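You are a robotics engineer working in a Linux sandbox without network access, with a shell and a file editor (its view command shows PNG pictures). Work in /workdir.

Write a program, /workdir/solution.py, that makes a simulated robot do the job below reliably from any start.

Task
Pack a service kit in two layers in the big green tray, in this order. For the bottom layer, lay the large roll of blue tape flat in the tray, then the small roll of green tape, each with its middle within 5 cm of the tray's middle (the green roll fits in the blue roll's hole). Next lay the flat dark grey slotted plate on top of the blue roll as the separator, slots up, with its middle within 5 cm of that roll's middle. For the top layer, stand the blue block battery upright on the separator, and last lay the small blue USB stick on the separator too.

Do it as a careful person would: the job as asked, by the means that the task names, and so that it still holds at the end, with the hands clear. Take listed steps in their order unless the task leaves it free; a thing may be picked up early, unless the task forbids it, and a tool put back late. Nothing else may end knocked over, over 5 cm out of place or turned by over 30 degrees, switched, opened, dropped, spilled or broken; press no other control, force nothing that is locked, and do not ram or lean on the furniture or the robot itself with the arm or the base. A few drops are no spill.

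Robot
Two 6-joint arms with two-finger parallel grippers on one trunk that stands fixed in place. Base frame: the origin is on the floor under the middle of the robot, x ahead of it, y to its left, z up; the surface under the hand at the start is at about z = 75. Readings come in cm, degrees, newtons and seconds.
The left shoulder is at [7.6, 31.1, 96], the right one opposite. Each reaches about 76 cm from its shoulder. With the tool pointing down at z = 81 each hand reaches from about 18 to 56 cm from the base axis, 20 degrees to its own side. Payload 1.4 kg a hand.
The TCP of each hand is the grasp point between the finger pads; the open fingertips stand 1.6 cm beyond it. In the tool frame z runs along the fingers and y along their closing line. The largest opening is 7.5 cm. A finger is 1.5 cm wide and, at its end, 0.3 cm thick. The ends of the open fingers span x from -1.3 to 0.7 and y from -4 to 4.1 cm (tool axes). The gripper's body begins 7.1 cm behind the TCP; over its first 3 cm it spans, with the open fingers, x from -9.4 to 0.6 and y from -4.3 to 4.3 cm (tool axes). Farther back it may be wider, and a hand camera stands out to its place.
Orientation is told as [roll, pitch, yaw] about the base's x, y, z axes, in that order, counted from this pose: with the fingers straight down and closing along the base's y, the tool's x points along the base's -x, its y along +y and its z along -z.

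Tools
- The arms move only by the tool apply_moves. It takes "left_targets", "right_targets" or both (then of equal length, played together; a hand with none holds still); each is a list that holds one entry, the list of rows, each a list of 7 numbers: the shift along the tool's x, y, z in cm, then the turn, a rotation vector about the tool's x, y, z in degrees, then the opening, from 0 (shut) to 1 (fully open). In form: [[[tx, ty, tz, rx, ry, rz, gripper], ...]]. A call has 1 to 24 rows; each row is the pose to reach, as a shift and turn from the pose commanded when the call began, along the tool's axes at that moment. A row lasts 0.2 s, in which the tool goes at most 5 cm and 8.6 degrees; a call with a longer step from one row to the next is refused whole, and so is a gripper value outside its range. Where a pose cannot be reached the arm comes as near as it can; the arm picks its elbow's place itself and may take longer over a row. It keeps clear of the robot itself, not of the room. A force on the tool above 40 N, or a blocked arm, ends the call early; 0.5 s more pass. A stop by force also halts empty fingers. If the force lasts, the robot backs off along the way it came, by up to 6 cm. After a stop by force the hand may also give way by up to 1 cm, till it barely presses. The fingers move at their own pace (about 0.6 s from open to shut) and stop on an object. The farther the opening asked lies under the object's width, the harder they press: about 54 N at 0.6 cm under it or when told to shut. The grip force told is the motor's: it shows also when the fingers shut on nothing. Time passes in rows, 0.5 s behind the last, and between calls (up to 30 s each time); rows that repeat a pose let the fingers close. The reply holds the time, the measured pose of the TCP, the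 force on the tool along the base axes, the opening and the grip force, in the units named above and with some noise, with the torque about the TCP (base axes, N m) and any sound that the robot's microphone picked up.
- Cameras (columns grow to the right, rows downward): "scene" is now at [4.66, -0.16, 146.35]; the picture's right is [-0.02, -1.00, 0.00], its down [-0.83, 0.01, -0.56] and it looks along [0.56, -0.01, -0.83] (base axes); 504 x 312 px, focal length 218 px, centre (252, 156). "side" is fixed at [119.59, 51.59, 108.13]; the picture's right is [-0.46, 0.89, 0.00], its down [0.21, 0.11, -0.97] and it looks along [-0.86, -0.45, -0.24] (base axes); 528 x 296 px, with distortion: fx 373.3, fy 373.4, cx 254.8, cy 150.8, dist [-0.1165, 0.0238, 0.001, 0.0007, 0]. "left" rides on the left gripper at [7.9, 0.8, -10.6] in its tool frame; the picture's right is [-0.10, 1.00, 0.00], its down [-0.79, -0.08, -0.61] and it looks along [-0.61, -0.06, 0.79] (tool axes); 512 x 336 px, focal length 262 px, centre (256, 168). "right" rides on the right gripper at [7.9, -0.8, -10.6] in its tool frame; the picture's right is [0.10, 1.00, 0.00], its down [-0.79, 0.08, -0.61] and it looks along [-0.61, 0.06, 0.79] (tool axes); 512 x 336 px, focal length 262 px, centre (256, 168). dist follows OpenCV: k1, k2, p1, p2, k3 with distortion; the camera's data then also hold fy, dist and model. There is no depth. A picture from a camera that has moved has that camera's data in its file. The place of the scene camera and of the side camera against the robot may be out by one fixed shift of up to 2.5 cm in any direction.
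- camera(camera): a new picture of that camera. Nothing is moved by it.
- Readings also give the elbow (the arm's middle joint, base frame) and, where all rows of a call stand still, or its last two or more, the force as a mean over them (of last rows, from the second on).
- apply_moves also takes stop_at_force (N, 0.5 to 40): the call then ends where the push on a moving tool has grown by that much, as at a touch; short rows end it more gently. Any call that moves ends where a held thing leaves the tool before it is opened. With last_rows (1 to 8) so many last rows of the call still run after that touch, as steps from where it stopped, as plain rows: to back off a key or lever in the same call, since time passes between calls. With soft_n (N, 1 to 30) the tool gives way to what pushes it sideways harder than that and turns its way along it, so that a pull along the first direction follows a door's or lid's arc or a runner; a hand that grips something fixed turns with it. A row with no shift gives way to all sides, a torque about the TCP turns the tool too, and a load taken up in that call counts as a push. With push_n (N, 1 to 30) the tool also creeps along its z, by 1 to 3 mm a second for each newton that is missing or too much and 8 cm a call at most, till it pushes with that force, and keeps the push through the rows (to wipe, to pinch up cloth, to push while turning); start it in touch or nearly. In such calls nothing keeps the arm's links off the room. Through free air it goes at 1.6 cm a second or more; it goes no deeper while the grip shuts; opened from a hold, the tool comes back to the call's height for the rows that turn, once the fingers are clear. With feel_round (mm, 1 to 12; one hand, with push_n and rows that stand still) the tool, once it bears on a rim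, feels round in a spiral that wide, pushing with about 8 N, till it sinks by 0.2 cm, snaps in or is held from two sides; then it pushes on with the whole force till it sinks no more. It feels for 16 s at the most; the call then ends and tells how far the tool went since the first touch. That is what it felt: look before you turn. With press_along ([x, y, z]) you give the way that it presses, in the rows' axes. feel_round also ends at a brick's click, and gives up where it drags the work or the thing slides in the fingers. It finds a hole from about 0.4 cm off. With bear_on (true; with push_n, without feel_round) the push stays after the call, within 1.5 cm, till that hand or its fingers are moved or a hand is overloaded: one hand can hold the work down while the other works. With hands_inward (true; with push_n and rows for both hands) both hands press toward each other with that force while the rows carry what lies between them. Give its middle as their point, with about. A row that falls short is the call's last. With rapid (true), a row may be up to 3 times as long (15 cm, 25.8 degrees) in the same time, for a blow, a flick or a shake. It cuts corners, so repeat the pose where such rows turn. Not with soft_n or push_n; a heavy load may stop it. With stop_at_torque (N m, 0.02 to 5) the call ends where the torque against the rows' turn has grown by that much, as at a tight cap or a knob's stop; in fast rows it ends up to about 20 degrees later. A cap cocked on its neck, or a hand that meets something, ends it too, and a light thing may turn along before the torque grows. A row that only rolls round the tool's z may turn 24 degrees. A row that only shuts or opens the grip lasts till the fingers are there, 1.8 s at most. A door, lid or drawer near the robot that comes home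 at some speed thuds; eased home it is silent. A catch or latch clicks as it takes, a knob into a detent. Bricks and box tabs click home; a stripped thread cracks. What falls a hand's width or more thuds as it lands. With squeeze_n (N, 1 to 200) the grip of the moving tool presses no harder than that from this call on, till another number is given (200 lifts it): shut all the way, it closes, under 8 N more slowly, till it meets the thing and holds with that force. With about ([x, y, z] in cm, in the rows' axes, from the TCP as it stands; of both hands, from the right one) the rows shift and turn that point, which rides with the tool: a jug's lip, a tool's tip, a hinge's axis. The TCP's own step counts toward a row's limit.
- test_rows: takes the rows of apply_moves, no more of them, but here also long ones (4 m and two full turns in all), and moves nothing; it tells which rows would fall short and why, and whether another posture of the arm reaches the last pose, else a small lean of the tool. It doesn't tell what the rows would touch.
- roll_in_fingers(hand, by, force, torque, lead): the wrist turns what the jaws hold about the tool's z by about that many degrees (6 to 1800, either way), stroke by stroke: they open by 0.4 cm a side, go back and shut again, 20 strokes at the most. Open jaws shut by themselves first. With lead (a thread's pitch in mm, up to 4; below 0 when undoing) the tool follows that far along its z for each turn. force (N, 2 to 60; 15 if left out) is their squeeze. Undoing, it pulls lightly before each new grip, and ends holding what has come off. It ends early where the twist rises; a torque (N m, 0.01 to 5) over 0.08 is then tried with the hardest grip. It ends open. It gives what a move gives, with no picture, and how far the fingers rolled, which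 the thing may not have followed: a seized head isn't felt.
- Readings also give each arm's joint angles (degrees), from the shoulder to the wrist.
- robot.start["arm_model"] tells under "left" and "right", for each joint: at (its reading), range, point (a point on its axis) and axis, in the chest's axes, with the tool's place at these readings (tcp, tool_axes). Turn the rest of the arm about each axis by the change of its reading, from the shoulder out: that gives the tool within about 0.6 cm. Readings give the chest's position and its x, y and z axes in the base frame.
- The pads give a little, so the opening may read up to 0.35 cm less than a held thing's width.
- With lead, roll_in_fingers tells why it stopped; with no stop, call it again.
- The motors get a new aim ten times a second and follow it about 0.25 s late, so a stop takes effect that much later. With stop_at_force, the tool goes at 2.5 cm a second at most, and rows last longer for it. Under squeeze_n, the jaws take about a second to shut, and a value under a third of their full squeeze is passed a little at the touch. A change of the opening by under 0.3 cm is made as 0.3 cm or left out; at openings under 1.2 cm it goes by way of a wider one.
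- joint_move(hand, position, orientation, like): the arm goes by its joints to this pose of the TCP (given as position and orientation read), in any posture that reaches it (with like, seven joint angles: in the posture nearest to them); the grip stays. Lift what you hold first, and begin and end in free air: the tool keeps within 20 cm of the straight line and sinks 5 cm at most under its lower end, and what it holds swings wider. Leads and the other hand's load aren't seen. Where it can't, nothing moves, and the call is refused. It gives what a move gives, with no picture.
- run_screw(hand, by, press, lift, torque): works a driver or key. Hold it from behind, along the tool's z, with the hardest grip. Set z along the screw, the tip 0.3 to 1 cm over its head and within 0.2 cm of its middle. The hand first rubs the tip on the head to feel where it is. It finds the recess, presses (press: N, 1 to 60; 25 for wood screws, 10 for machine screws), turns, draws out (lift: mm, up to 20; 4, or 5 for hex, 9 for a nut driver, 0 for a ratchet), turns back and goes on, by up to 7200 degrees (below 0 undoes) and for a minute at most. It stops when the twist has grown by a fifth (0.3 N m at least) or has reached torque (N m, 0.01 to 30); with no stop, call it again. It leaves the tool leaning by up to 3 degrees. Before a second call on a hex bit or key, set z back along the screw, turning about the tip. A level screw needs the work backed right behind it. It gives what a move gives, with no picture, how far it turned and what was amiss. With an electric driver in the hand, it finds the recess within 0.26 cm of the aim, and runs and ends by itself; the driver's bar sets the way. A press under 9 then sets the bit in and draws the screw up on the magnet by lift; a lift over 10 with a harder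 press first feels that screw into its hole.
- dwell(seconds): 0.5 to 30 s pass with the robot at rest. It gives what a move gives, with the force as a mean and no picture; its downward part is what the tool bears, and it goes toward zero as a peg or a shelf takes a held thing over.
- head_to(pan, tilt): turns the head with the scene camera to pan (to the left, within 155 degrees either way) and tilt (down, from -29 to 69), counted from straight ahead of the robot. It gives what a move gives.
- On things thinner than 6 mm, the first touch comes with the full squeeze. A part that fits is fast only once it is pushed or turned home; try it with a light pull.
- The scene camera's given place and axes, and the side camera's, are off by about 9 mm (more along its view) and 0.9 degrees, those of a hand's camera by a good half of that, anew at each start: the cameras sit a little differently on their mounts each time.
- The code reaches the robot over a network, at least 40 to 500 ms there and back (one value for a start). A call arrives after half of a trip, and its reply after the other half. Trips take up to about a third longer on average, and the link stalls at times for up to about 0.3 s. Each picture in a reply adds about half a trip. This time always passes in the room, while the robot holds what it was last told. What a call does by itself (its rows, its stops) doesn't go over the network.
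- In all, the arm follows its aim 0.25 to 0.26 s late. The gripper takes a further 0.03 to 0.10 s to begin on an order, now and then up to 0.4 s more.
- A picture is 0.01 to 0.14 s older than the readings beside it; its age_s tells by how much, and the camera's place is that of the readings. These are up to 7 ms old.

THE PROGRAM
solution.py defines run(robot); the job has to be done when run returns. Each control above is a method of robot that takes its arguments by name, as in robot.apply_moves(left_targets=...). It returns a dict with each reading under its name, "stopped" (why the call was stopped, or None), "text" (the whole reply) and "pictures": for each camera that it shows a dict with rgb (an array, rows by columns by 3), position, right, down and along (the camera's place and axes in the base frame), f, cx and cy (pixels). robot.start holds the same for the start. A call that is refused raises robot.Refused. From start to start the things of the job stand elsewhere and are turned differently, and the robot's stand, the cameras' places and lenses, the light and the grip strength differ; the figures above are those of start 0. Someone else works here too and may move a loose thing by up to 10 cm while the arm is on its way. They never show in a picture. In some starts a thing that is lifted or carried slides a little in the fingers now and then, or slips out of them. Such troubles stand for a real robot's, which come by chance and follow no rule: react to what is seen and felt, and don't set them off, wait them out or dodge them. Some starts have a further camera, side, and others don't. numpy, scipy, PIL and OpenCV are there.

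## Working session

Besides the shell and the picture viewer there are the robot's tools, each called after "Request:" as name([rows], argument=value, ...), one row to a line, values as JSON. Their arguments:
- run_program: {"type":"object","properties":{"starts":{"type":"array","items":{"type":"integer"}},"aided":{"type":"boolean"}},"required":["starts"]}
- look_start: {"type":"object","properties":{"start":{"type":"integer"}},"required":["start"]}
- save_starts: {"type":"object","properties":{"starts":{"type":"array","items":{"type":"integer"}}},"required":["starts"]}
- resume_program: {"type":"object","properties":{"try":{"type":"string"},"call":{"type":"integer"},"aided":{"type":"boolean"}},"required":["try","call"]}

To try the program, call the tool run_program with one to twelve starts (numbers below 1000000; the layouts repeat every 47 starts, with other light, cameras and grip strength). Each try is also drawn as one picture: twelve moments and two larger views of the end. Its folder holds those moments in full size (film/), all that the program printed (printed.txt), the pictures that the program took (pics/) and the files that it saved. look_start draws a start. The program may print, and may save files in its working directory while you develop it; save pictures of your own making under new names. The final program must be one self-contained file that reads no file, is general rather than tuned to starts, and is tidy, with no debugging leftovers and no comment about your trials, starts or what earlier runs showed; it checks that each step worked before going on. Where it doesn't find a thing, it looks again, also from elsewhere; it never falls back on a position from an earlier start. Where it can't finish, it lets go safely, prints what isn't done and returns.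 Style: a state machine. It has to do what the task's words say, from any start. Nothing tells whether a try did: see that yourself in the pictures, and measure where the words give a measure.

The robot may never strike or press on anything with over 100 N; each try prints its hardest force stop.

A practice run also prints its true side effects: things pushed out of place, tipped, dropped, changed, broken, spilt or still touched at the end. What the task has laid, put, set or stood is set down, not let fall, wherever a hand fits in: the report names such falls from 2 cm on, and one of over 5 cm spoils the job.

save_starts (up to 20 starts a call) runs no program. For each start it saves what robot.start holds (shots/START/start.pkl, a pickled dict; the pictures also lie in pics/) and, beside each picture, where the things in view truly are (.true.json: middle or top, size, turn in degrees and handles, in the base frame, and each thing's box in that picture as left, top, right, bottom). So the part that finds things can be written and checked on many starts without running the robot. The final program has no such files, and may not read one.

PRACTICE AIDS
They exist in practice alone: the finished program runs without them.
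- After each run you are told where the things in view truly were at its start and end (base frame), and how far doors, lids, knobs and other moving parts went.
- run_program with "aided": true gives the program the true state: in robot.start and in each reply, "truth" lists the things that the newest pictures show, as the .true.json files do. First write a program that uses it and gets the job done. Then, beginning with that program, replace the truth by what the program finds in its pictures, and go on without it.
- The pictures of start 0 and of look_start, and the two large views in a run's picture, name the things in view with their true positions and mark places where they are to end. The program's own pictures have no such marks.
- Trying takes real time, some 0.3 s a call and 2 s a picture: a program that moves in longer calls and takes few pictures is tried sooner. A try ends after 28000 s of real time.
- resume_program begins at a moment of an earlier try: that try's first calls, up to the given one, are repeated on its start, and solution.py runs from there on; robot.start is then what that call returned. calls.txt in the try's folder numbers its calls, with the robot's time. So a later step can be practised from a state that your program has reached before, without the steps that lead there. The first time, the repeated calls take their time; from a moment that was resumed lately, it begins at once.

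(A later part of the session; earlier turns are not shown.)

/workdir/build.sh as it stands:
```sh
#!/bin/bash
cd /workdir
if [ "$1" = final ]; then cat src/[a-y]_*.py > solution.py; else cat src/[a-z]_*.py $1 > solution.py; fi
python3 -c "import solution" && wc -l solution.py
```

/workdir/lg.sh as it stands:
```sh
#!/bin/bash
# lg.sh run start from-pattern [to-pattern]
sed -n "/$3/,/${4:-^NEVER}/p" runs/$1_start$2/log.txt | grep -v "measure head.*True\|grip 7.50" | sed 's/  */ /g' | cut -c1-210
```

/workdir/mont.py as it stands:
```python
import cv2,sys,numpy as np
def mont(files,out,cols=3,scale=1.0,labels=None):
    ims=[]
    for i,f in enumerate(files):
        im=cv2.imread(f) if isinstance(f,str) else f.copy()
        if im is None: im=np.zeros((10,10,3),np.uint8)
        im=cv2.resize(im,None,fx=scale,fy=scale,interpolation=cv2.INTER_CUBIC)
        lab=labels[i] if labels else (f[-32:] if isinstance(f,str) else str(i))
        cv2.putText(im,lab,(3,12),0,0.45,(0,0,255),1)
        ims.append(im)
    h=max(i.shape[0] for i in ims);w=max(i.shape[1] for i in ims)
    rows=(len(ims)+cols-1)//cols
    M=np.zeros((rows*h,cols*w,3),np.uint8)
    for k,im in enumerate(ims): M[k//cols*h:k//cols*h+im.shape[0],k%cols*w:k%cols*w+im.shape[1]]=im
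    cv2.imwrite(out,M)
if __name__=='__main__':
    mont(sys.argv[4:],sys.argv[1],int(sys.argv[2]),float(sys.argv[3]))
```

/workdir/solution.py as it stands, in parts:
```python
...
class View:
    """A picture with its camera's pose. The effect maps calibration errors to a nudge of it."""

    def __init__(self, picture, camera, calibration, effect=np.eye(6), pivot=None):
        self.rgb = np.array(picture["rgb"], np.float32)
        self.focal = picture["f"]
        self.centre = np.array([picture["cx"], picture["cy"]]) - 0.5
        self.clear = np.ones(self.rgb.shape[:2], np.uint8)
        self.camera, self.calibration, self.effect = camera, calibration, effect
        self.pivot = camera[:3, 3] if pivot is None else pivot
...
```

Request:
run_program(starts=[1014,1015,1016,1017,1018,1019,1020,1021,1022,1028,1029,1033])

```text
start 1014: the program ran to its end; ended at 351 s after 254 calls; force stops 0; side effects: none; picture: runs/036_start1014/film.png
truly, at the start (base frame, cm): masking tape middle [48.4, 40.6, 76.2], turned 67.0 degrees; pass crate top [50.6, 3.0, 75.4], turned 174.0 degrees; insulating tape middle [33.7, 34.9, 75.9], turned -73.0 degrees; memory tray middle [37.7, -37.9, 75.5], turned 169.0 degrees; block battery middle [36.1, -21.8, 77.4], turned -110.0 degrees; usb stick middle [52.3, -18.1, 75.4], turned -9.0 degrees; pass tray middle [50.6, 3.0, 78.5], turned 174.0 degrees; bench brush middle [55.0, -38.0, 76.7], turned -90.0 degrees
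truly, at the end (base frame, cm): masking tape middle [49.6, 1.6, 76.6], turned 19.0 degrees; pass crate top [50.6, 3.0, 75.4], turned 174.0 degrees; insulating tape middle [49.3, 1.5, 76.3], turned -119.0 degrees; memory tray middle [49.4, 1.4, 78.4], turned -127.0 degrees; block battery middle [51.9, 1.8, 81.3], turned -36.0 degrees; usb stick middle [48.3, -1.1, 79.4], turned -50.0 degrees; bench brush middle [55.0, -38.0, 76.7], turned -90.0 degrees; lot book middle [55.5, -52.0, 75.3], turned -90.0 degrees

start 1015: the program ran to its end; ended at 451 s after 263 calls; force stops 0; side effects: none; picture: runs/036_start1015/film.png
truly, at the start (base frame, cm): masking tape middle [57.6, 29.5, 76.2], turned 27.0 degrees; pass crate top [46.3, -4.2, 75.4], turned 1.0 degrees; insulating tape middle [36.6, 31.5, 75.9], turned 27.0 degrees; memory tray middle [40.8, -44.8, 75.5], turned -136.0 degrees; block battery middle [53.8, -23.1, 77.4], turned -117.0 degrees; usb stick middle [62.2, -24.4, 75.4], turned 37.0 degrees; pass tray middle [46.3, -4.2, 78.5], turned 1.0 degrees
truly, at the end (base frame, cm): masking tape middle [46.3, -4.3, 76.6], turned -31.0 degrees; pass crate top [46.3, -4.2, 75.4], turned 1.0 degrees; insulating tape middle [46.4, -3.7, 76.3], turned -20.0 degrees; memory tray middle [46.2, -4.3, 78.4], turned -149.0 degrees; block battery middle [49.7, -4.2, 81.3], turned -149.0 degrees; usb stick middle [43.3, -4.8, 79.4], turned 98.0 degrees; bench brush middle [60.0, -43.0, 76.7], turned -90.0 degrees; lot book middle [60.5, -57.0, 75.3], turned -90.0 degrees
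blue roll, grasp: it is no longer where it was

start 1016: the program ran to its end; ended at 551 s after 302 calls; force stops 0; side effects: none; picture: runs/036_start1016/film.png
truly, at the start (base frame, cm): masking tape middle [56.1, 34.8, 76.2], turned -20.0 degrees; pass crate top [47.0, 2.0, 75.4], turned 14.0 degrees; insulating tape middle [35.6, 31.8, 75.9], turned -83.0 degrees; memory tray middle [40.3, -37.4, 75.5], turned 167.0 degrees; block battery middle [51.7, -33.0, 77.4], turned 149.0 degrees; usb stick middle [70.2, -24.7, 75.4], turned 136.0 degrees; pass tray middle [47.0, 2.0, 78.5], turned 14.0 degrees; bench brush middle [60.0, -43.0, 76.7], turned -90.0 degrees
truly, at the end (base frame, cm): masking tape middle [45.7, 1.0, 76.6], turned -67.0 degrees; pass crate top [47.0, 2.0, 75.4], turned 14.0 degrees; insulating tape middle [45.8, 1.4, 76.3], turned -129.0 degrees; memory tray middle [45.7, 1.0, 78.4], turned -157.0 degrees; block battery middle [46.4, 3.5, 81.3], turned -156.0 degrees; usb stick middle [43.2, 0.9, 79.4], turned 134.0 degrees; bench brush middle [60.0, -43.0, 76.7], turned -90.0 degrees; lot book middle [60.5, -57.0, 75.3], turned -90.0 degrees
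truly, parts that move: parts scale tare button slides from 0 (shut) to 2 (open) mm: -0 at the start, -0 to -0 on the way, -0 at the end
slotted plate, grasp: it is no longer where it was

start 1017: the program ran to its end; ended at 360 s after 250 calls; force stops 0; side effects: none; picture: runs/036_start1017/film.png
truly, at the start (base frame, cm): masking tape middle [56.7, 34.0, 76.2], turned -177.0 degrees; pass crate top [45.6, 8.0, 75.4], turned -8.0 degrees; insulating tape middle [31.1, 42.3, 75.9], turned -169.0 degrees; memory tray middle [40.4, -34.9, 75.5], turned -103.0 degrees; block battery middle [52.8, -12.2, 77.4], turned 9.0 degrees; usb stick middle [65.8, -25.5, 75.4], turned 53.0 degrees; pass tray middle [45.6, 8.0, 78.5], turned -8.0 degrees; bench brush middle [60.0, -38.0, 76.7], turned -90.0 degrees
truly, at the end (base frame, cm): masking tape middle [43.6, 6.4, 76.6], turned 146.0 degrees; pass crate top [45.6, 8.0, 75.4], turned -8.0 degrees; insulating tape middle [43.2, 6.2, 76.3], turned 139.0 degrees; memory tray middle [44.0, 5.9, 78.4], turned -121.0 degrees; block battery middle [47.1, 7.9, 81.3], turned 58.0 degrees; usb stick middle [43.6, 3.5, 79.4], turned -8.0 degrees; bench brush middle [60.0, -38.0, 76.7], turned -90.0 degrees; lot book middle [60.5, -52.0, 75.3], turned -90.0 degrees

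start 1018: the program ran to its end; ended at 473 s after 273 calls; force stops 0; side effects: module tray was dropped, not set down; memory tray was let fall 6 cm into its place; picture: runs/036_start1018/film.png
truly, at the start (base frame, cm): masking tape middle [50.4, 31.9, 76.2], turned 168.0 degrees; pass crate top [37.0, 0.0, 75.4], turned -90.0 degrees; insulating tape middle [36.4, 36.2, 75.9], turned -13.0 degrees; memory tray middle [32.4, -39.7, 75.5], turned 106.0 degrees; block battery middle [48.8, -40.5, 77.4], turned 47.0 degrees; usb stick middle [44.4, -25.8, 75.4], turned 89.0 degrees; pass tray middle [37.0, 0.0, 78.5], turned -90.0 degrees; bench brush middle [55.0, -43.0, 76.7], turned -90.0 degrees
truly, at the end (base frame, cm): masking tape middle [36.9, 0.6, 76.6], turned 119.0 degrees; pass crate top [37.0, 0.0, 75.4], turned -90.0 degrees; insulating tape middle [36.4, 0.5, 76.3], turned -75.0 degrees; memory tray middle [37.3, 0.3, 78.4], turned -137.0 degrees; block battery middle [38.4, 3.8, 81.3], turned 134.0 degrees; usb stick middle [36.3, -1.9, 79.4], turned -25.0 degrees; bench brush middle [55.0, -43.0, 76.7], turned -90.0 degrees; lot book middle [55.5, -57.0, 75.3], turned -90.0 degrees
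slotted plate, carry: stopped in row 24 (right hand): the held thing left the tool; the commanded pose is now the measured one

start 1019: the program ran to its end; ended at 457 s after 269 calls; force stops 0; side effects: none; picture: runs/036_start1019/film.png
truly, at the start (base frame, cm): masking tape middle [53.7, 43.6, 76.2], turned 136.0 degrees; pass crate top [42.0, 9.7, 75.4], turned 1.0 degrees; insulating tape middle [36.6, 40.5, 75.9], turned 1.0 degrees; memory tray middle [35.9, -43.8, 75.5], turned -167.0 degrees; block battery middle [44.8, -17.8, 77.4], turned 92.0 degrees; usb stick middle [71.0, -10.0, 75.4], turned 45.0 degrees; pass tray middle [42.0, 9.7, 78.5], turned 1.0 degrees; bench brush middle [60.0, -38.0, 76.7], turned -90.0 degrees
truly, at the end (base frame, cm): masking tape middle [40.7, 8.0, 76.6], turned 96.0 degrees; pass crate top [42.0, 9.7, 75.4], turned 1.0 degrees; insulating tape middle [40.1, 7.9, 76.3], turned -55.0 degrees; memory tray middle [40.8, 8.0, 78.4], turned -121.0 degrees; block battery middle [43.0, 8.6, 81.3], turned 149.0 degrees; usb stick middle [39.0, 6.3, 79.4], turned 99.0 degrees; bench brush middle [60.0, -38.0, 76.7], turned -90.0 degrees; pass tray middle [42.0, 9.7, 78.5], turned 1.0 degrees; lot book middle [60.5, -52.0, 75.3], turned -90.0 degrees
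truly, parts that move: parts scale tare button slides from 0 (shut) to 2 (open) mm: -0 at the start, -0 to -0 on the way, -0 at the end

start 1020: the program ran to its end; ended at 410 s after 260 calls; force stops 0; side effects: none; picture: runs/036_start1020/film.png
truly, at the start (base frame, cm): masking tape middle [54.8, 36.8, 76.2], turned 109.0 degrees; pass crate top [42.0, 5.0, 75.4], turned -90.0 degrees; insulating tape middle [40.5, 32.7, 75.9], turned -73.0 degrees; memory tray middle [36.1, -35.2, 75.5], turned 150.0 degrees; block battery middle [54.6, -18.3, 77.4], turned -126.0 degrees; usb stick middle [65.5, -16.7, 75.4], turned 85.0 degrees; pass tray middle [42.0, 5.0, 78.5], turned -90.0 degrees
truly, at the end (base frame, cm): masking tape middle [42.2, 5.0, 76.6], turned 70.0 degrees; pass crate top [42.0, 5.0, 75.4], turned -90.0 degrees; insulating tape middle [41.9, 4.7, 76.3], turned -100.0 degrees; memory tray middle [42.4, 4.7, 78.4], turned -140.0 degrees; block battery middle [43.4, 8.1, 81.3], turned -138.0 degrees; usb stick middle [39.7, 4.0, 79.4], turned 107.0 degrees; bench brush middle [60.0, -38.0, 76.7], turned -90.0 degrees; lot book middle [60.5, -52.0, 75.3], turned -90.0 degrees
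truly, parts that move: parts scale tare button slides from 0 (shut) to 2 (open) mm: -0 at the start, -0 to -0 on the way, -0 at the end

start 1021: the program ran to its end; ended at 430 s after 275 calls; force stops 0; side effects: none; picture: runs/036_start1021/film.png
truly, at the start (base frame, cm): masking tape middle [56.1, 41.8, 76.2], turned -116.0 degrees; pass crate top [45.1, 11.0, 75.4], turned 20.0 degrees; insulating tape middle [33.6, 42.7, 75.9], turned 125.0 degrees; memory tray middle [38.8, -31.0, 75.5], turned -155.0 degrees; block battery middle [53.4, -20.9, 77.4], turned -87.0 degrees; usb stick middle [63.9, -13.9, 75.4], turned -133.0 degrees; pass tray middle [45.1, 11.0, 78.5], turned 20.0 degrees
truly, at the end (base frame, cm): masking tape middle [43.1, 9.3, 76.6], turned 164.0 degrees; pass crate top [45.1, 11.0, 75.4], turned 20.0 degrees; insulating tape middle [42.7, 9.2, 76.3], turned 70.0 degrees; memory tray middle [44.0, 8.2, 78.4], turned -160.0 degrees; block battery middle [46.5, 11.2, 81.3], turned -71.0 degrees; usb stick middle [39.8, 8.9, 79.4], turned -93.0 degrees; bench brush middle [60.0, -33.0, 76.7], turned -90.0 degrees; lot book middle [60.5, -47.0, 75.3], turned -90.0 degrees; pass tray middle [45.1, 11.0, 78.5], turned 20.0 degrees
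truly, parts that move: parts scale tare button slides from 0 (shut) to 2 (open) mm: -0 at the start, -0 to -0 on the way, -0 at the end
blue roll, grasp: it is no longer where it was
slotted plate, verify: it needs another look
USB stick, verify: it needs another look

start 1022: the program ran to its end; ended at 466 s after 286 calls; force stops 1, the hardest at 40 N; side effects: none; picture: runs/036_start1022/film.png
truly, at the start (base frame, cm): masking tape middle [55.1, 39.3, 76.2], turned -168.0 degrees; pass crate top [51.1, 6.8, 75.4], turned 2.0 degrees; insulating tape middle [41.1, 43.5, 75.9], turned 150.0 degrees; memory tray middle [38.0, -36.4, 75.5], turned 136.0 degrees; block battery middle [51.6, -16.5, 77.4], turned 150.0 degrees; usb stick middle [63.5, -18.7, 75.4], turned 108.0 degrees; pass tray middle [51.1, 6.8, 78.5], turned 2.0 degrees; bench brush middle [60.0, -38.0, 76.7], turned -90.0 degrees
truly, at the end (base frame, cm): masking tape middle [49.6, 5.4, 76.6], turned 150.0 degrees; pass crate top [51.1, 6.8, 75.4], turned 2.0 degrees; insulating tape middle [49.3, 5.2, 76.3], turned 91.0 degrees; memory tray middle [50.4, 5.5, 78.4], turned -117.0 degrees; block battery middle [51.2, 10.6, 81.3], turned -114.0 degrees; usb stick middle [46.4, 7.4, 79.4], turned 129.0 degrees; bench brush middle [60.0, -38.0, 76.7], turned -90.0 degrees; lot book middle [60.5, -52.0, 75.3], turned -90.0 degrees
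slotted plate, grasp: stopped in row 1 (right hand): the force on the tool passed its limit at 40 N (the readings are from after the stop); the commanded pose is now the measured one
battery, verify: it needs another look

start 1028: the program ran to its end; ended at 814 s after 422 calls; force stops 0; side effects: none; picture: runs/036_start1028/film.png
truly, at the start (base frame, cm): masking tape middle [63.9, 31.0, 76.2], turned 179.0 degrees; pass crate top [45.4, 7.5, 75.4], turned -1.0 degrees; insulating tape middle [44.6, 47.0, 75.9], turned 172.0 degrees; memory tray middle [35.2, -28.4, 75.5], turned 92.0 degrees; block battery middle [65.1, -11.9, 77.4], turned 93.0 degrees; usb stick middle [75.5, -12.2, 75.4], turned -170.0 degrees; pass tray middle [45.4, 7.5, 78.5], turned -1.0 degrees; bench brush middle [60.0, -33.0, 76.7], turned -90.0 degrees
truly, at the end (base frame, cm): masking tape middle [44.2, 6.3, 76.6], turned 136.0 degrees; pass crate top [45.7, 8.8, 75.4], turned 0.0 degrees; insulating tape middle [43.7, 6.2, 76.3], turned 114.0 degrees; memory tray middle [44.3, 6.1, 78.4], turned 69.0 degrees; block battery middle [47.1, 8.5, 81.3], turned 156.0 degrees; usb stick middle [41.6, 3.5, 79.4], turned 179.0 degrees; bench brush middle [60.0, -33.0, 76.7], turned -90.0 degrees; lot book middle [60.5, -47.0, 75.3], turned -90.0 degrees; pass tray middle [45.7, 8.8, 78.5], turned 0.0 degrees
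truly, parts that move: parts scale tare button slides from 0 (shut) to 2 (open) mm: -0 at the start, -0 to -0 on the way, -0 at the end
USB stick, tug: it is no longer where it was

start 1029: the program ran to its end; ended at 420 s after 291 calls; force stops 0; side effects: none; picture: runs/036_start1029/film.png
truly, at the start (base frame, cm): masking tape middle [59.3, 37.7, 76.2], turned -71.0 degrees; pass crate top [50.1, 0.1, 75.4], turned -94.0 degrees; insulating tape middle [36.7, 34.2, 75.9], turned 8.0 degrees; memory tray middle [44.4, -37.1, 75.5], turned -155.0 degrees; block battery middle [62.1, -34.2, 77.4], turned -152.0 degrees; usb stick middle [70.9, -18.8, 75.4], turned 125.0 degrees; pass tray middle [50.1, 0.1, 78.5], turned -94.0 degrees; bench brush middle [65.0, -43.0, 76.7], turned -90.0 degrees
truly, at the end (base frame, cm): masking tape middle [48.6, -0.9, 76.6], turned -103.0 degrees; pass crate top [50.1, 0.1, 75.4], turned -94.0 degrees; insulating tape middle [48.3, -1.2, 76.3], turned -24.0 degrees; memory tray middle [48.3, -0.8, 78.4], turned -153.0 degrees; block battery middle [50.2, 2.4, 81.3], turned -152.0 degrees; usb stick middle [46.2, -3.2, 79.4], turned -80.0 degrees; bench brush middle [65.0, -43.0, 76.7], turned -90.0 degrees
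truly, parts that move: parts scale tare button slides from 0 (shut) to 2 (open) mm: -0 at the start, -0 to -0 on the way, -0 at the end
slotted plate, grasp: it is no longer where it was

start 1033: the program ran to its end; ended at 480 s after 272 calls; force stops 0; side effects: none; picture: runs/036_start1033/film.png
truly, at the start (base frame, cm): masking tape middle [72.1, 36.1, 76.2], turned -159.0 degrees; pass crate top [51.3, 12.1, 75.4], turned 179.0 degrees; insulating tape middle [48.2, 50.6, 75.9], turned -24.0 degrees; memory tray middle [40.5, -22.4, 75.5], turned -24.0 degrees; block battery middle [58.6, -23.1, 77.4], turned 141.0 degrees; usb stick middle [60.9, -11.7, 75.4], turned -16.0 degrees; pass tray middle [51.3, 12.1, 78.5], turned 179.0 degrees; bench brush middle [65.0, -33.0, 76.7], turned -90.0 degrees
truly, at the end (base frame, cm): masking tape middle [50.3, 10.1, 76.6], turned -175.0 degrees; pass crate top [51.3, 12.1, 75.4], turned 179.0 degrees; insulating tape middle [50.1, 9.7, 76.3], turned -92.0 degrees; memory tray middle [50.2, 10.0, 78.4], turned 59.0 degrees; block battery middle [52.7, 10.9, 81.3], turned -121.0 degrees; usb stick middle [46.5, 9.7, 79.4], turned 13.0 degrees
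truly, parts that move: parts scale tare button slides from 0 (shut) to 2 (open) mm: -0 at the start, -0 to -0 on the way, -0 at the end
green roll, grasp: it is no longer where it was
```

```bash
cd /workdir; ./build.sh; cat runs/036_start1018/printed.txt; grep -l "held thing left" runs/*/log.txt runs/*/printed.txt | cut -d/ -f2 | sort -u | tr '\n' ' '
```

```text
1773 solution.py
slotted plate, carry: stopped in row 24 (right hand): the held thing left the tool; the commanded pose is now the measured one
008_start11 012_start24 012_start29 013_start48 013_start55 015_start53 015_start80 017_start305 018_start117 018_start352 020_start106 020_start111 020_start112 020_start115 021_start112 022_start129 022_start147 022_start148 023_start157 025_start157 029_start42 034_start182 035_start1012 036_start1018 
```

View /workdir/runs/036_start1018/film.png

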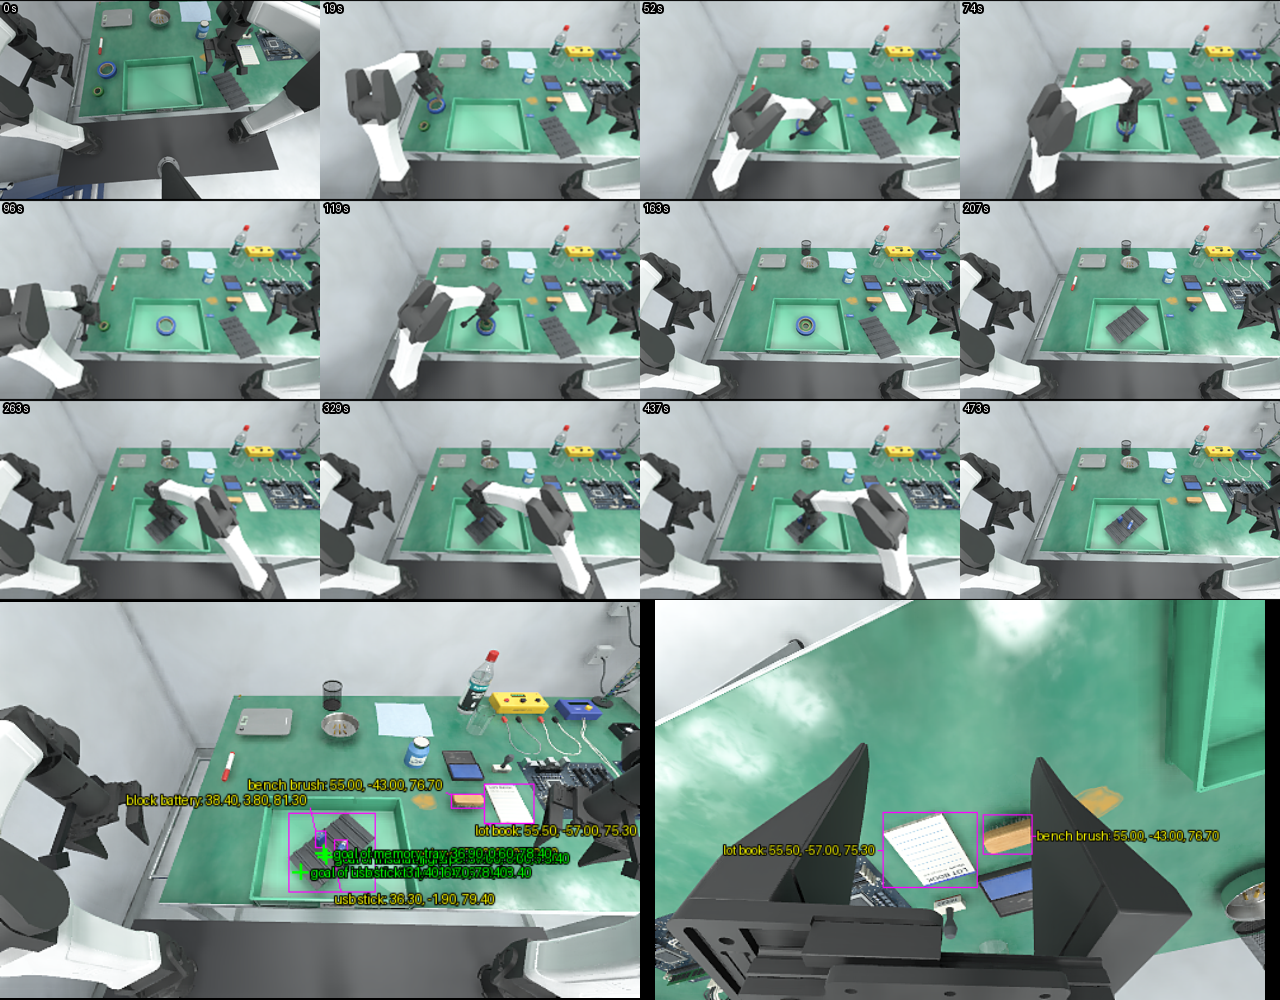

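Request:
run_program(starts=[1018,1022], aided=true)

```text
start 1018: the program ran to its end; ended at 378 s after 231 calls; force stops 0; side effects: none; picture: runs/037_start1018/film.png
truly, at the start (base frame, cm): masking tape middle [50.4, 31.9, 76.2], turned 168.0 degrees; pass crate top [37.0, 0.0, 75.4], turned -90.0 degrees; insulating tape middle [36.4, 36.2, 75.9], turned -13.0 degrees; memory tray middle [32.4, -39.7, 75.5], turned 106.0 degrees; block battery middle [48.8, -40.5, 77.4], turned 47.0 degrees; usb stick middle [44.4, -25.8, 75.4], turned 89.0 degrees; pass tray middle [37.0, 0.0, 78.5], turned -90.0 degrees; bench brush middle [55.0, -43.0, 76.7], turned -90.0 degrees
truly, at the end (base frame, cm): masking tape middle [36.8, 0.7, 76.6], turned 122.0 degrees; pass crate top [37.0, 0.0, 75.4], turned -90.0 degrees; insulating tape middle [36.3, 0.7, 76.3], turned -68.0 degrees; memory tray middle [37.4, 0.5, 78.4], turned -137.0 degrees; block battery middle [40.8, 1.5, 81.3], turned 134.0 degrees; usb stick middle [35.1, -0.3, 79.4], turned 110.0 degrees; bench brush middle [55.0, -43.0, 76.7], turned -90.0 degrees; lot book middle [55.5, -57.0, 75.3], turned -90.0 degrees

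start 1022: the program ran to its end; ended at 387 s after 246 calls; force stops 0; side effects: none; picture: runs/037_start1022/film.png
truly, at the start (base frame, cm): masking tape middle [55.1, 39.3, 76.2], turned -168.0 degrees; pass crate top [51.1, 6.8, 75.4], turned 2.0 degrees; insulating tape middle [41.1, 43.5, 75.9], turned 150.0 degrees; memory tray middle [38.0, -36.4, 75.5], turned 136.0 degrees; block battery middle [51.6, -16.5, 77.4], turned 150.0 degrees; usb stick middle [63.5, -18.7, 75.4], turned 108.0 degrees; pass tray middle [51.1, 6.8, 78.5], turned 2.0 degrees; bench brush middle [60.0, -38.0, 76.7], turned -90.0 degrees
truly, at the end (base frame, cm): masking tape middle [49.6, 5.5, 76.6], turned 147.0 degrees; pass crate top [51.1, 6.8, 75.4], turned 2.0 degrees; insulating tape middle [49.0, 5.4, 76.3], turned 92.0 degrees; memory tray middle [50.1, 5.4, 78.4], turned -117.0 degrees; block battery middle [50.6, 9.7, 81.3], turned -116.0 degrees; usb stick middle [46.8, 7.7, 79.4], turned 105.0 degrees; bench brush middle [60.0, -38.0, 76.7], turned -90.0 degrees; lot book middle [60.5, -52.0, 75.3], turned -90.0 degrees
1x blue roll, grasp: it is no longer where it was
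```

```bash
cd /workdir; wc -l solution.py; ls runs | tail -5; awk '$2>165 && $2<290' runs/036_start1018/calls.txt | cut -c1-60 | tr '\n' ';' | sed 's/ s apply_moves/m/g; s/ s camera/C/g; s/ s dwell/d/g'; echo; ls runs/036_start1018/pics/*.png | xargs -n1 basename | tr '\n' ' '; echo; for f in $(grep -l "held thing left" runs/*/log.txt); do echo $f $(grep "PRINT.*held thing left" $f | cut -c1-60) $(grep "STOP.*held thing" $f | sed 's/.*measured one//'); done
```

```text
1773 solution.py
036_start1028
036_start1029
036_start1033
037_start1018
037_start1022
102 169.0m;103 170.6d;104 171.0C;105 175.2m;106 177.4m;107 179.0d;108 179.3C;109 181.7m;110 183.2m;111 184.1m;112 185.2m;113 186.2m;114 187.2m;115 188.3m;116 189.4m;117 191.2m;118 194.1m;119 199.7m;120 201.3d;121 206.7m;122 207.0C;123 224.4m;124 225.5m;125 227.7m;126 229.3d;127 229.6C;128 234.9m;129 236.5m;130 238.2d;131 238.5C;132 241.6m;133 243.0m;134 244.0m;135 245.0m;136 246.0m;137 247.1m;138 248.1m;139 249.2m;140 250.2m;141 252.1m;142 254.5m;143 256.0m;144 257.6m;145 259.1d;146 259.5C;147 261.6m;148 263.3d;149 263.6C;150 265.3m;151 266.3m;152 267.3m;153 268.3m;154 269.4m;155 270.4m;156 271.5m;157 272.5m;158 273.5m;159 275.3m;160 276.9m;161 279.1m;162 282.1m;163 283.9m;164 285.4d;165 285.9C;
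000_left.png 000_right.png 000_scene.png 000_side.png 005_scene.png 009_left.png 013_left.png 014_scene.png 019_left.png 029_left.png 038_left.png 060_left.png 063_scene.png 067_left.png 072_left.png 084_left.png 087_left.png 121_left.png 125_scene.png 128_right.png 133_right.png 149_scene.png 155_right.png 160_right.png 176_right.png 180_right.png 197_right.png 200_scene.png 203_right.png 207_right.png 216_right.png 224_right.png 246_right.png 249_scene.png 252_right.png 256_right.png 276_right.png 283_right.png 311_right.png 313_scene.png 
runs/008_start11/log.txt [95] PRINT slotted plate, carry: the right arm stopped: stop
runs/012_start24/log.txt [112] PRINT slotted plate, set_down: the right arm: stopped [26.18, 42.3, 100.26] [40.76, 0.76, 81.51] 7.49 0.00
runs/012_start29/log.txt [15] PRINT blue roll, carry: the left arm: stopped in row 7 [55.66, 30.02, 84.16] [26.03, -41.97, 99.83] 0.00 7.49
runs/013_start48/log.txt [57] PRINT green roll, carry: the left arm: stopped in row 7 [39.32, 31.23, 85.25] [26.18, -42.03, 99.96] 0.00 7.50
runs/013_start55/log.txt [117] PRINT slotted plate, carry: the right arm: stopped in [26.23, 42.36, 99.99] [47.88, -28.38, 82.79] 7.49 0.00
runs/015_start53/log.txt [18] PRINT blue roll, carry: the left arm: stopped in row 7 [51.18, 23.12, 87.04] [26.24, -41.89, 99.83] 0.00 7.49
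runs/015_start80/log.txt [103] PRINT slotted plate, carry: the right arm: stopped in [25.72, 42.06, 100.19] [42.82, -27.23, 87.71] 7.51 0.00
runs/017_start305/log.txt [54] PRINT green roll, carry: the left arm: stopped in row 8 [130] PRINT slotted plate, carry: the right arm: stopped in [151] PRINT slotted plate, carry: the right arm: stopped in [42.35, 46.92, 85.84] [26.15, -42.07, 99.87] 0.00 7.49 [26.44, 41.47, 100.16] [48.38, -6.85, 86.74] 7.49 0.00 [26.43, 41.46, 100.16] [48.27, -13.84, 88.26] 7.49 0.00
runs/018_start117/log.txt [115] PRINT slotted plate, carry: stopped in row 10 (right h [134] PRINT slotted plate, carry: stopped in row 7 (right ha [26.37, 41.42, 100.23] [43.5, -27.11, 85.8] 7.51 0.00 [26.38, 41.42, 100.22] [42.75, -27.75, 83.83] 7.51 0.00
runs/018_start352/log.txt [62] PRINT green roll, carry: stopped in row 7 (left hand): [42.38, 47.06, 85.33] [25.96, -41.91, 99.92] 0.00 7.51
runs/020_start106/log.txt [16] PRINT blue roll, carry: stopped in row 8 (left hand): t [51.59, 36.62, 85.45] [26.25, -42.05, 99.91] 0.00 7.50
runs/020_start111/log.txt [247] PRINT battery, carry: stopped in row 7 (right hand): t [25.77, 41.85, 100.28] [52.22, -17.22, 82.78] 7.46 0.00
runs/020_start112/log.txt [16] PRINT blue roll, carry: stopped in row 6 (left hand): t [82] PRINT green roll, carry: stopped in row 5 (left hand): [268] PRINT battery, carry: stopped in row 8 (left hand): th [53.96, 46.19, 83.66] [26.14, -41.9, 99.93] 0.00 7.50 [27.17, 48.66, 83.72] [26.12, -41.91, 99.93] 0.00 7.50 [46.99, 14.64, 85.2] [26.68, -41.62, 100.18] 0.00 7.46
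runs/020_start115/log.txt [98] PRINT slotted plate, carry: stopped in row 7 (right han [26.01, 42.07, 100.36] [35.07, -37.72, 84.52] 7.50 0.00
runs/021_start112/log.txt [120] PRINT slotted plate, carry: stopped in row 8 (right ha [25.99, 42.54, 100.02] [29.71, -35.6, 85.63] 7.50 0.00
runs/022_start129/log.txt [122] PRINT slotted plate, carry: stopped in row 7 (right ha [26.14, 42.65, 100.05] [37.59, -36.15, 83.0] 7.47 0.00
runs/022_start147/log.txt [258] PRINT USB stick, carry: stopped in row 9 (right hand): [26.22, 41.93, 100.03] [63.35, -19.09, 84.77] 7.49 0.00
runs/022_start148/log.txt [116] PRINT slotted plate, carry: stopped in row 11 (right h [138] PRINT slotted plate, carry: stopped in row 8 (right ha [26.1, 42.79, 100.21] [48.46, -16.49, 87.85] 7.50 0.00 [26.14, 42.77, 100.2] [47.73, -20.91, 89.47] 7.50 0.00
runs/023_start157/log.txt [16] PRINT blue roll, carry: stopped in row 7 (left hand): t [145] PRINT slotted plate, carry: stopped in row 7 (right ha [62.28, 26.97, 84.49] [26.22, -42.08, 99.97] 0.00 7.50 [25.75, 42.68, 100.16] [40.65, -36.47, 83.46] 7.50 0.00
runs/025_start157/log.txt [20] PRINT blue roll, carry: stopped in row 7 (left hand): t [60.75, 35.39, 85.08] [26.21, -42.05, 99.97] 0.00 7.50
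runs/034_start182/log.txt [128] PRINT slotted plate, carry: stopped in row 8 (right ha [26.21, 42.05, 99.84] [35.11, -28.35, 85.04] 7.51 0.00
runs/035_start1012/log.txt [22] PRINT blue roll, carry: stopped in row 9 (left hand): t [57.44, 37.58, 85.89] [26.18, -42.23, 99.8] 0.00 7.50
```

```bash
cd /workdir; ./lg.sh 037 1018 "INSPECT slotted" "INSPECT battery" | cut -c1-170; grep "\] cal" runs/037_start1018/log.txt; python3 - <<'E'
from mont import mont
import cv2
fs=[f'runs/036_start1018/pics/{n}_right.png' for n in (133,155,160,176,180,197)]
mont([cv2.imread(f) for f in fs],'v/a.png',3,0.8,[f[-13:] for f in fs])
E
```

```text
[97] INSPECT slotted plate
[100] measure hand slotted plate True 1.00/0.9/0.91/4 [ 32.64 -39.81 75.5 ] yaw -73 tilt 0 ERR [ 0.24 -0.11 -0. ] yaw -179 truetilt 0
[100] PLAN slotted plate
[100] plan right cost 0.53 lean 0.00 w 4.80 open 6.70 skew 0.00 q [-24.81 27.7 124.48 28.46 92.23 46.57] [45.07 56.58 63.57 60.48 92.23 -0.03] place [0. 0. 1.75]
[100] GRASP slotted plate
[104] confirm slotted plate True 0.98/0.6/0.65/0 [ 32.42 -39.95 75.5 ] yaw -73 tilt 0 ERR [ 0.02 -0.25 0. ] yaw -179 truetilt 0
[105] settle [ 0.03 -0.11 0. ]
[106] settle [-0.09 0.05 -0.03]
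[113] touch [ 0.12 -0.02 -0.21 0.03 -0.03 0.07]
[114] grip 0.00 4.80
[114] CARRY slotted plate
[118] SET_DOWN slotted plate
[120] heldfit 0.92/0.7/0.57/0 d [ 0.19 -0.48 0.01 0. 0.01 -0.39] [37. 0.61 81.2 ] yaw 43 tilt 1 ERR [-0.6 0.11 0.2 ] yaw -179 truetilt 1
[121] settle [ 0.01 -0.02 0.04]
[123] heldfit 0.92/0.7/0.58/0 d [-0.01 -0.02 -0. -0. 0. -0. ] [36.74 0.54 79.56] yaw 44 tilt 0 ERR [-0.66 0.14 0.26] yaw -179 truetilt 1
[126] settle [-0.02 -0.01 0.17]
[134] touch [ 0.91 -0.44 0.19 0.1 0.11 0.15]
[135] grip 6.40 6.40
[136] VERIFY slotted plate
[141] measure hand slotted plate True 0.98/0.9/0.89/1 [36.9 0.78 78.4 ] yaw 44 tilt 0 ERR [-0.5 0.28 0. ] yaw -179 truetilt 0
[141] SURVEY slotted plate
[143] INSPECT battery
[231] cal [-0.    0.09  0.17  1.8  -0.65 -1.31 -0.22]
[231] cal [ 0.01  0.06 -0.04 -0.44 -1.67  2.05 -0.05]
```

View /workdir/v/a.png

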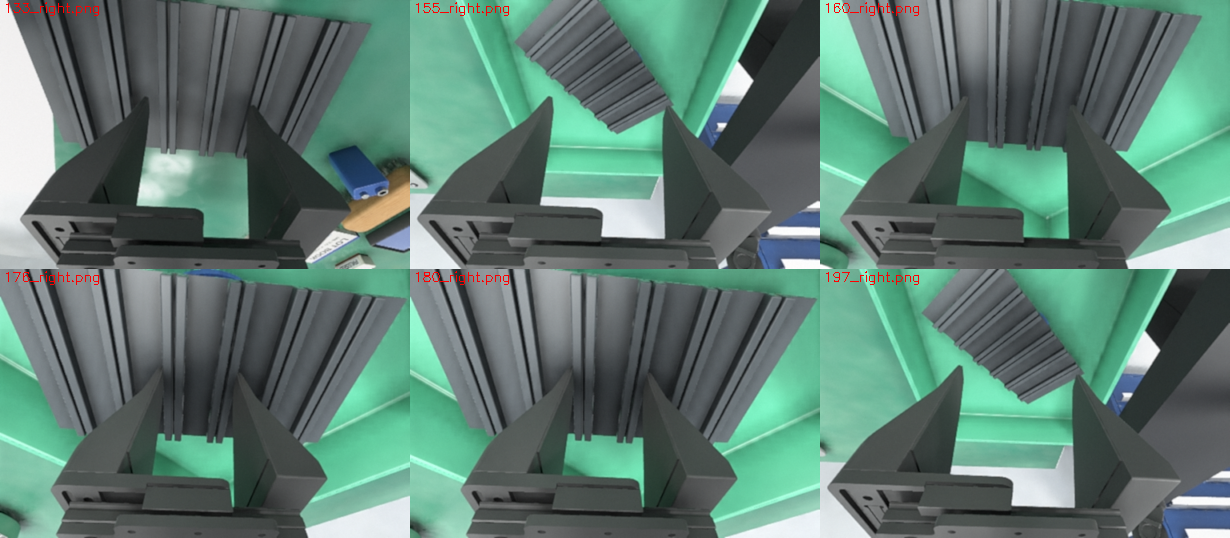

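```bash
cd /workdir && ./build.sh final && cmp solution.py old/solution_036_final.py && echo same && ls runs | grep -c "start10\(3[4-9]\|4[0-6]\)$"
```

```text
1697 solution.py
same
0
```

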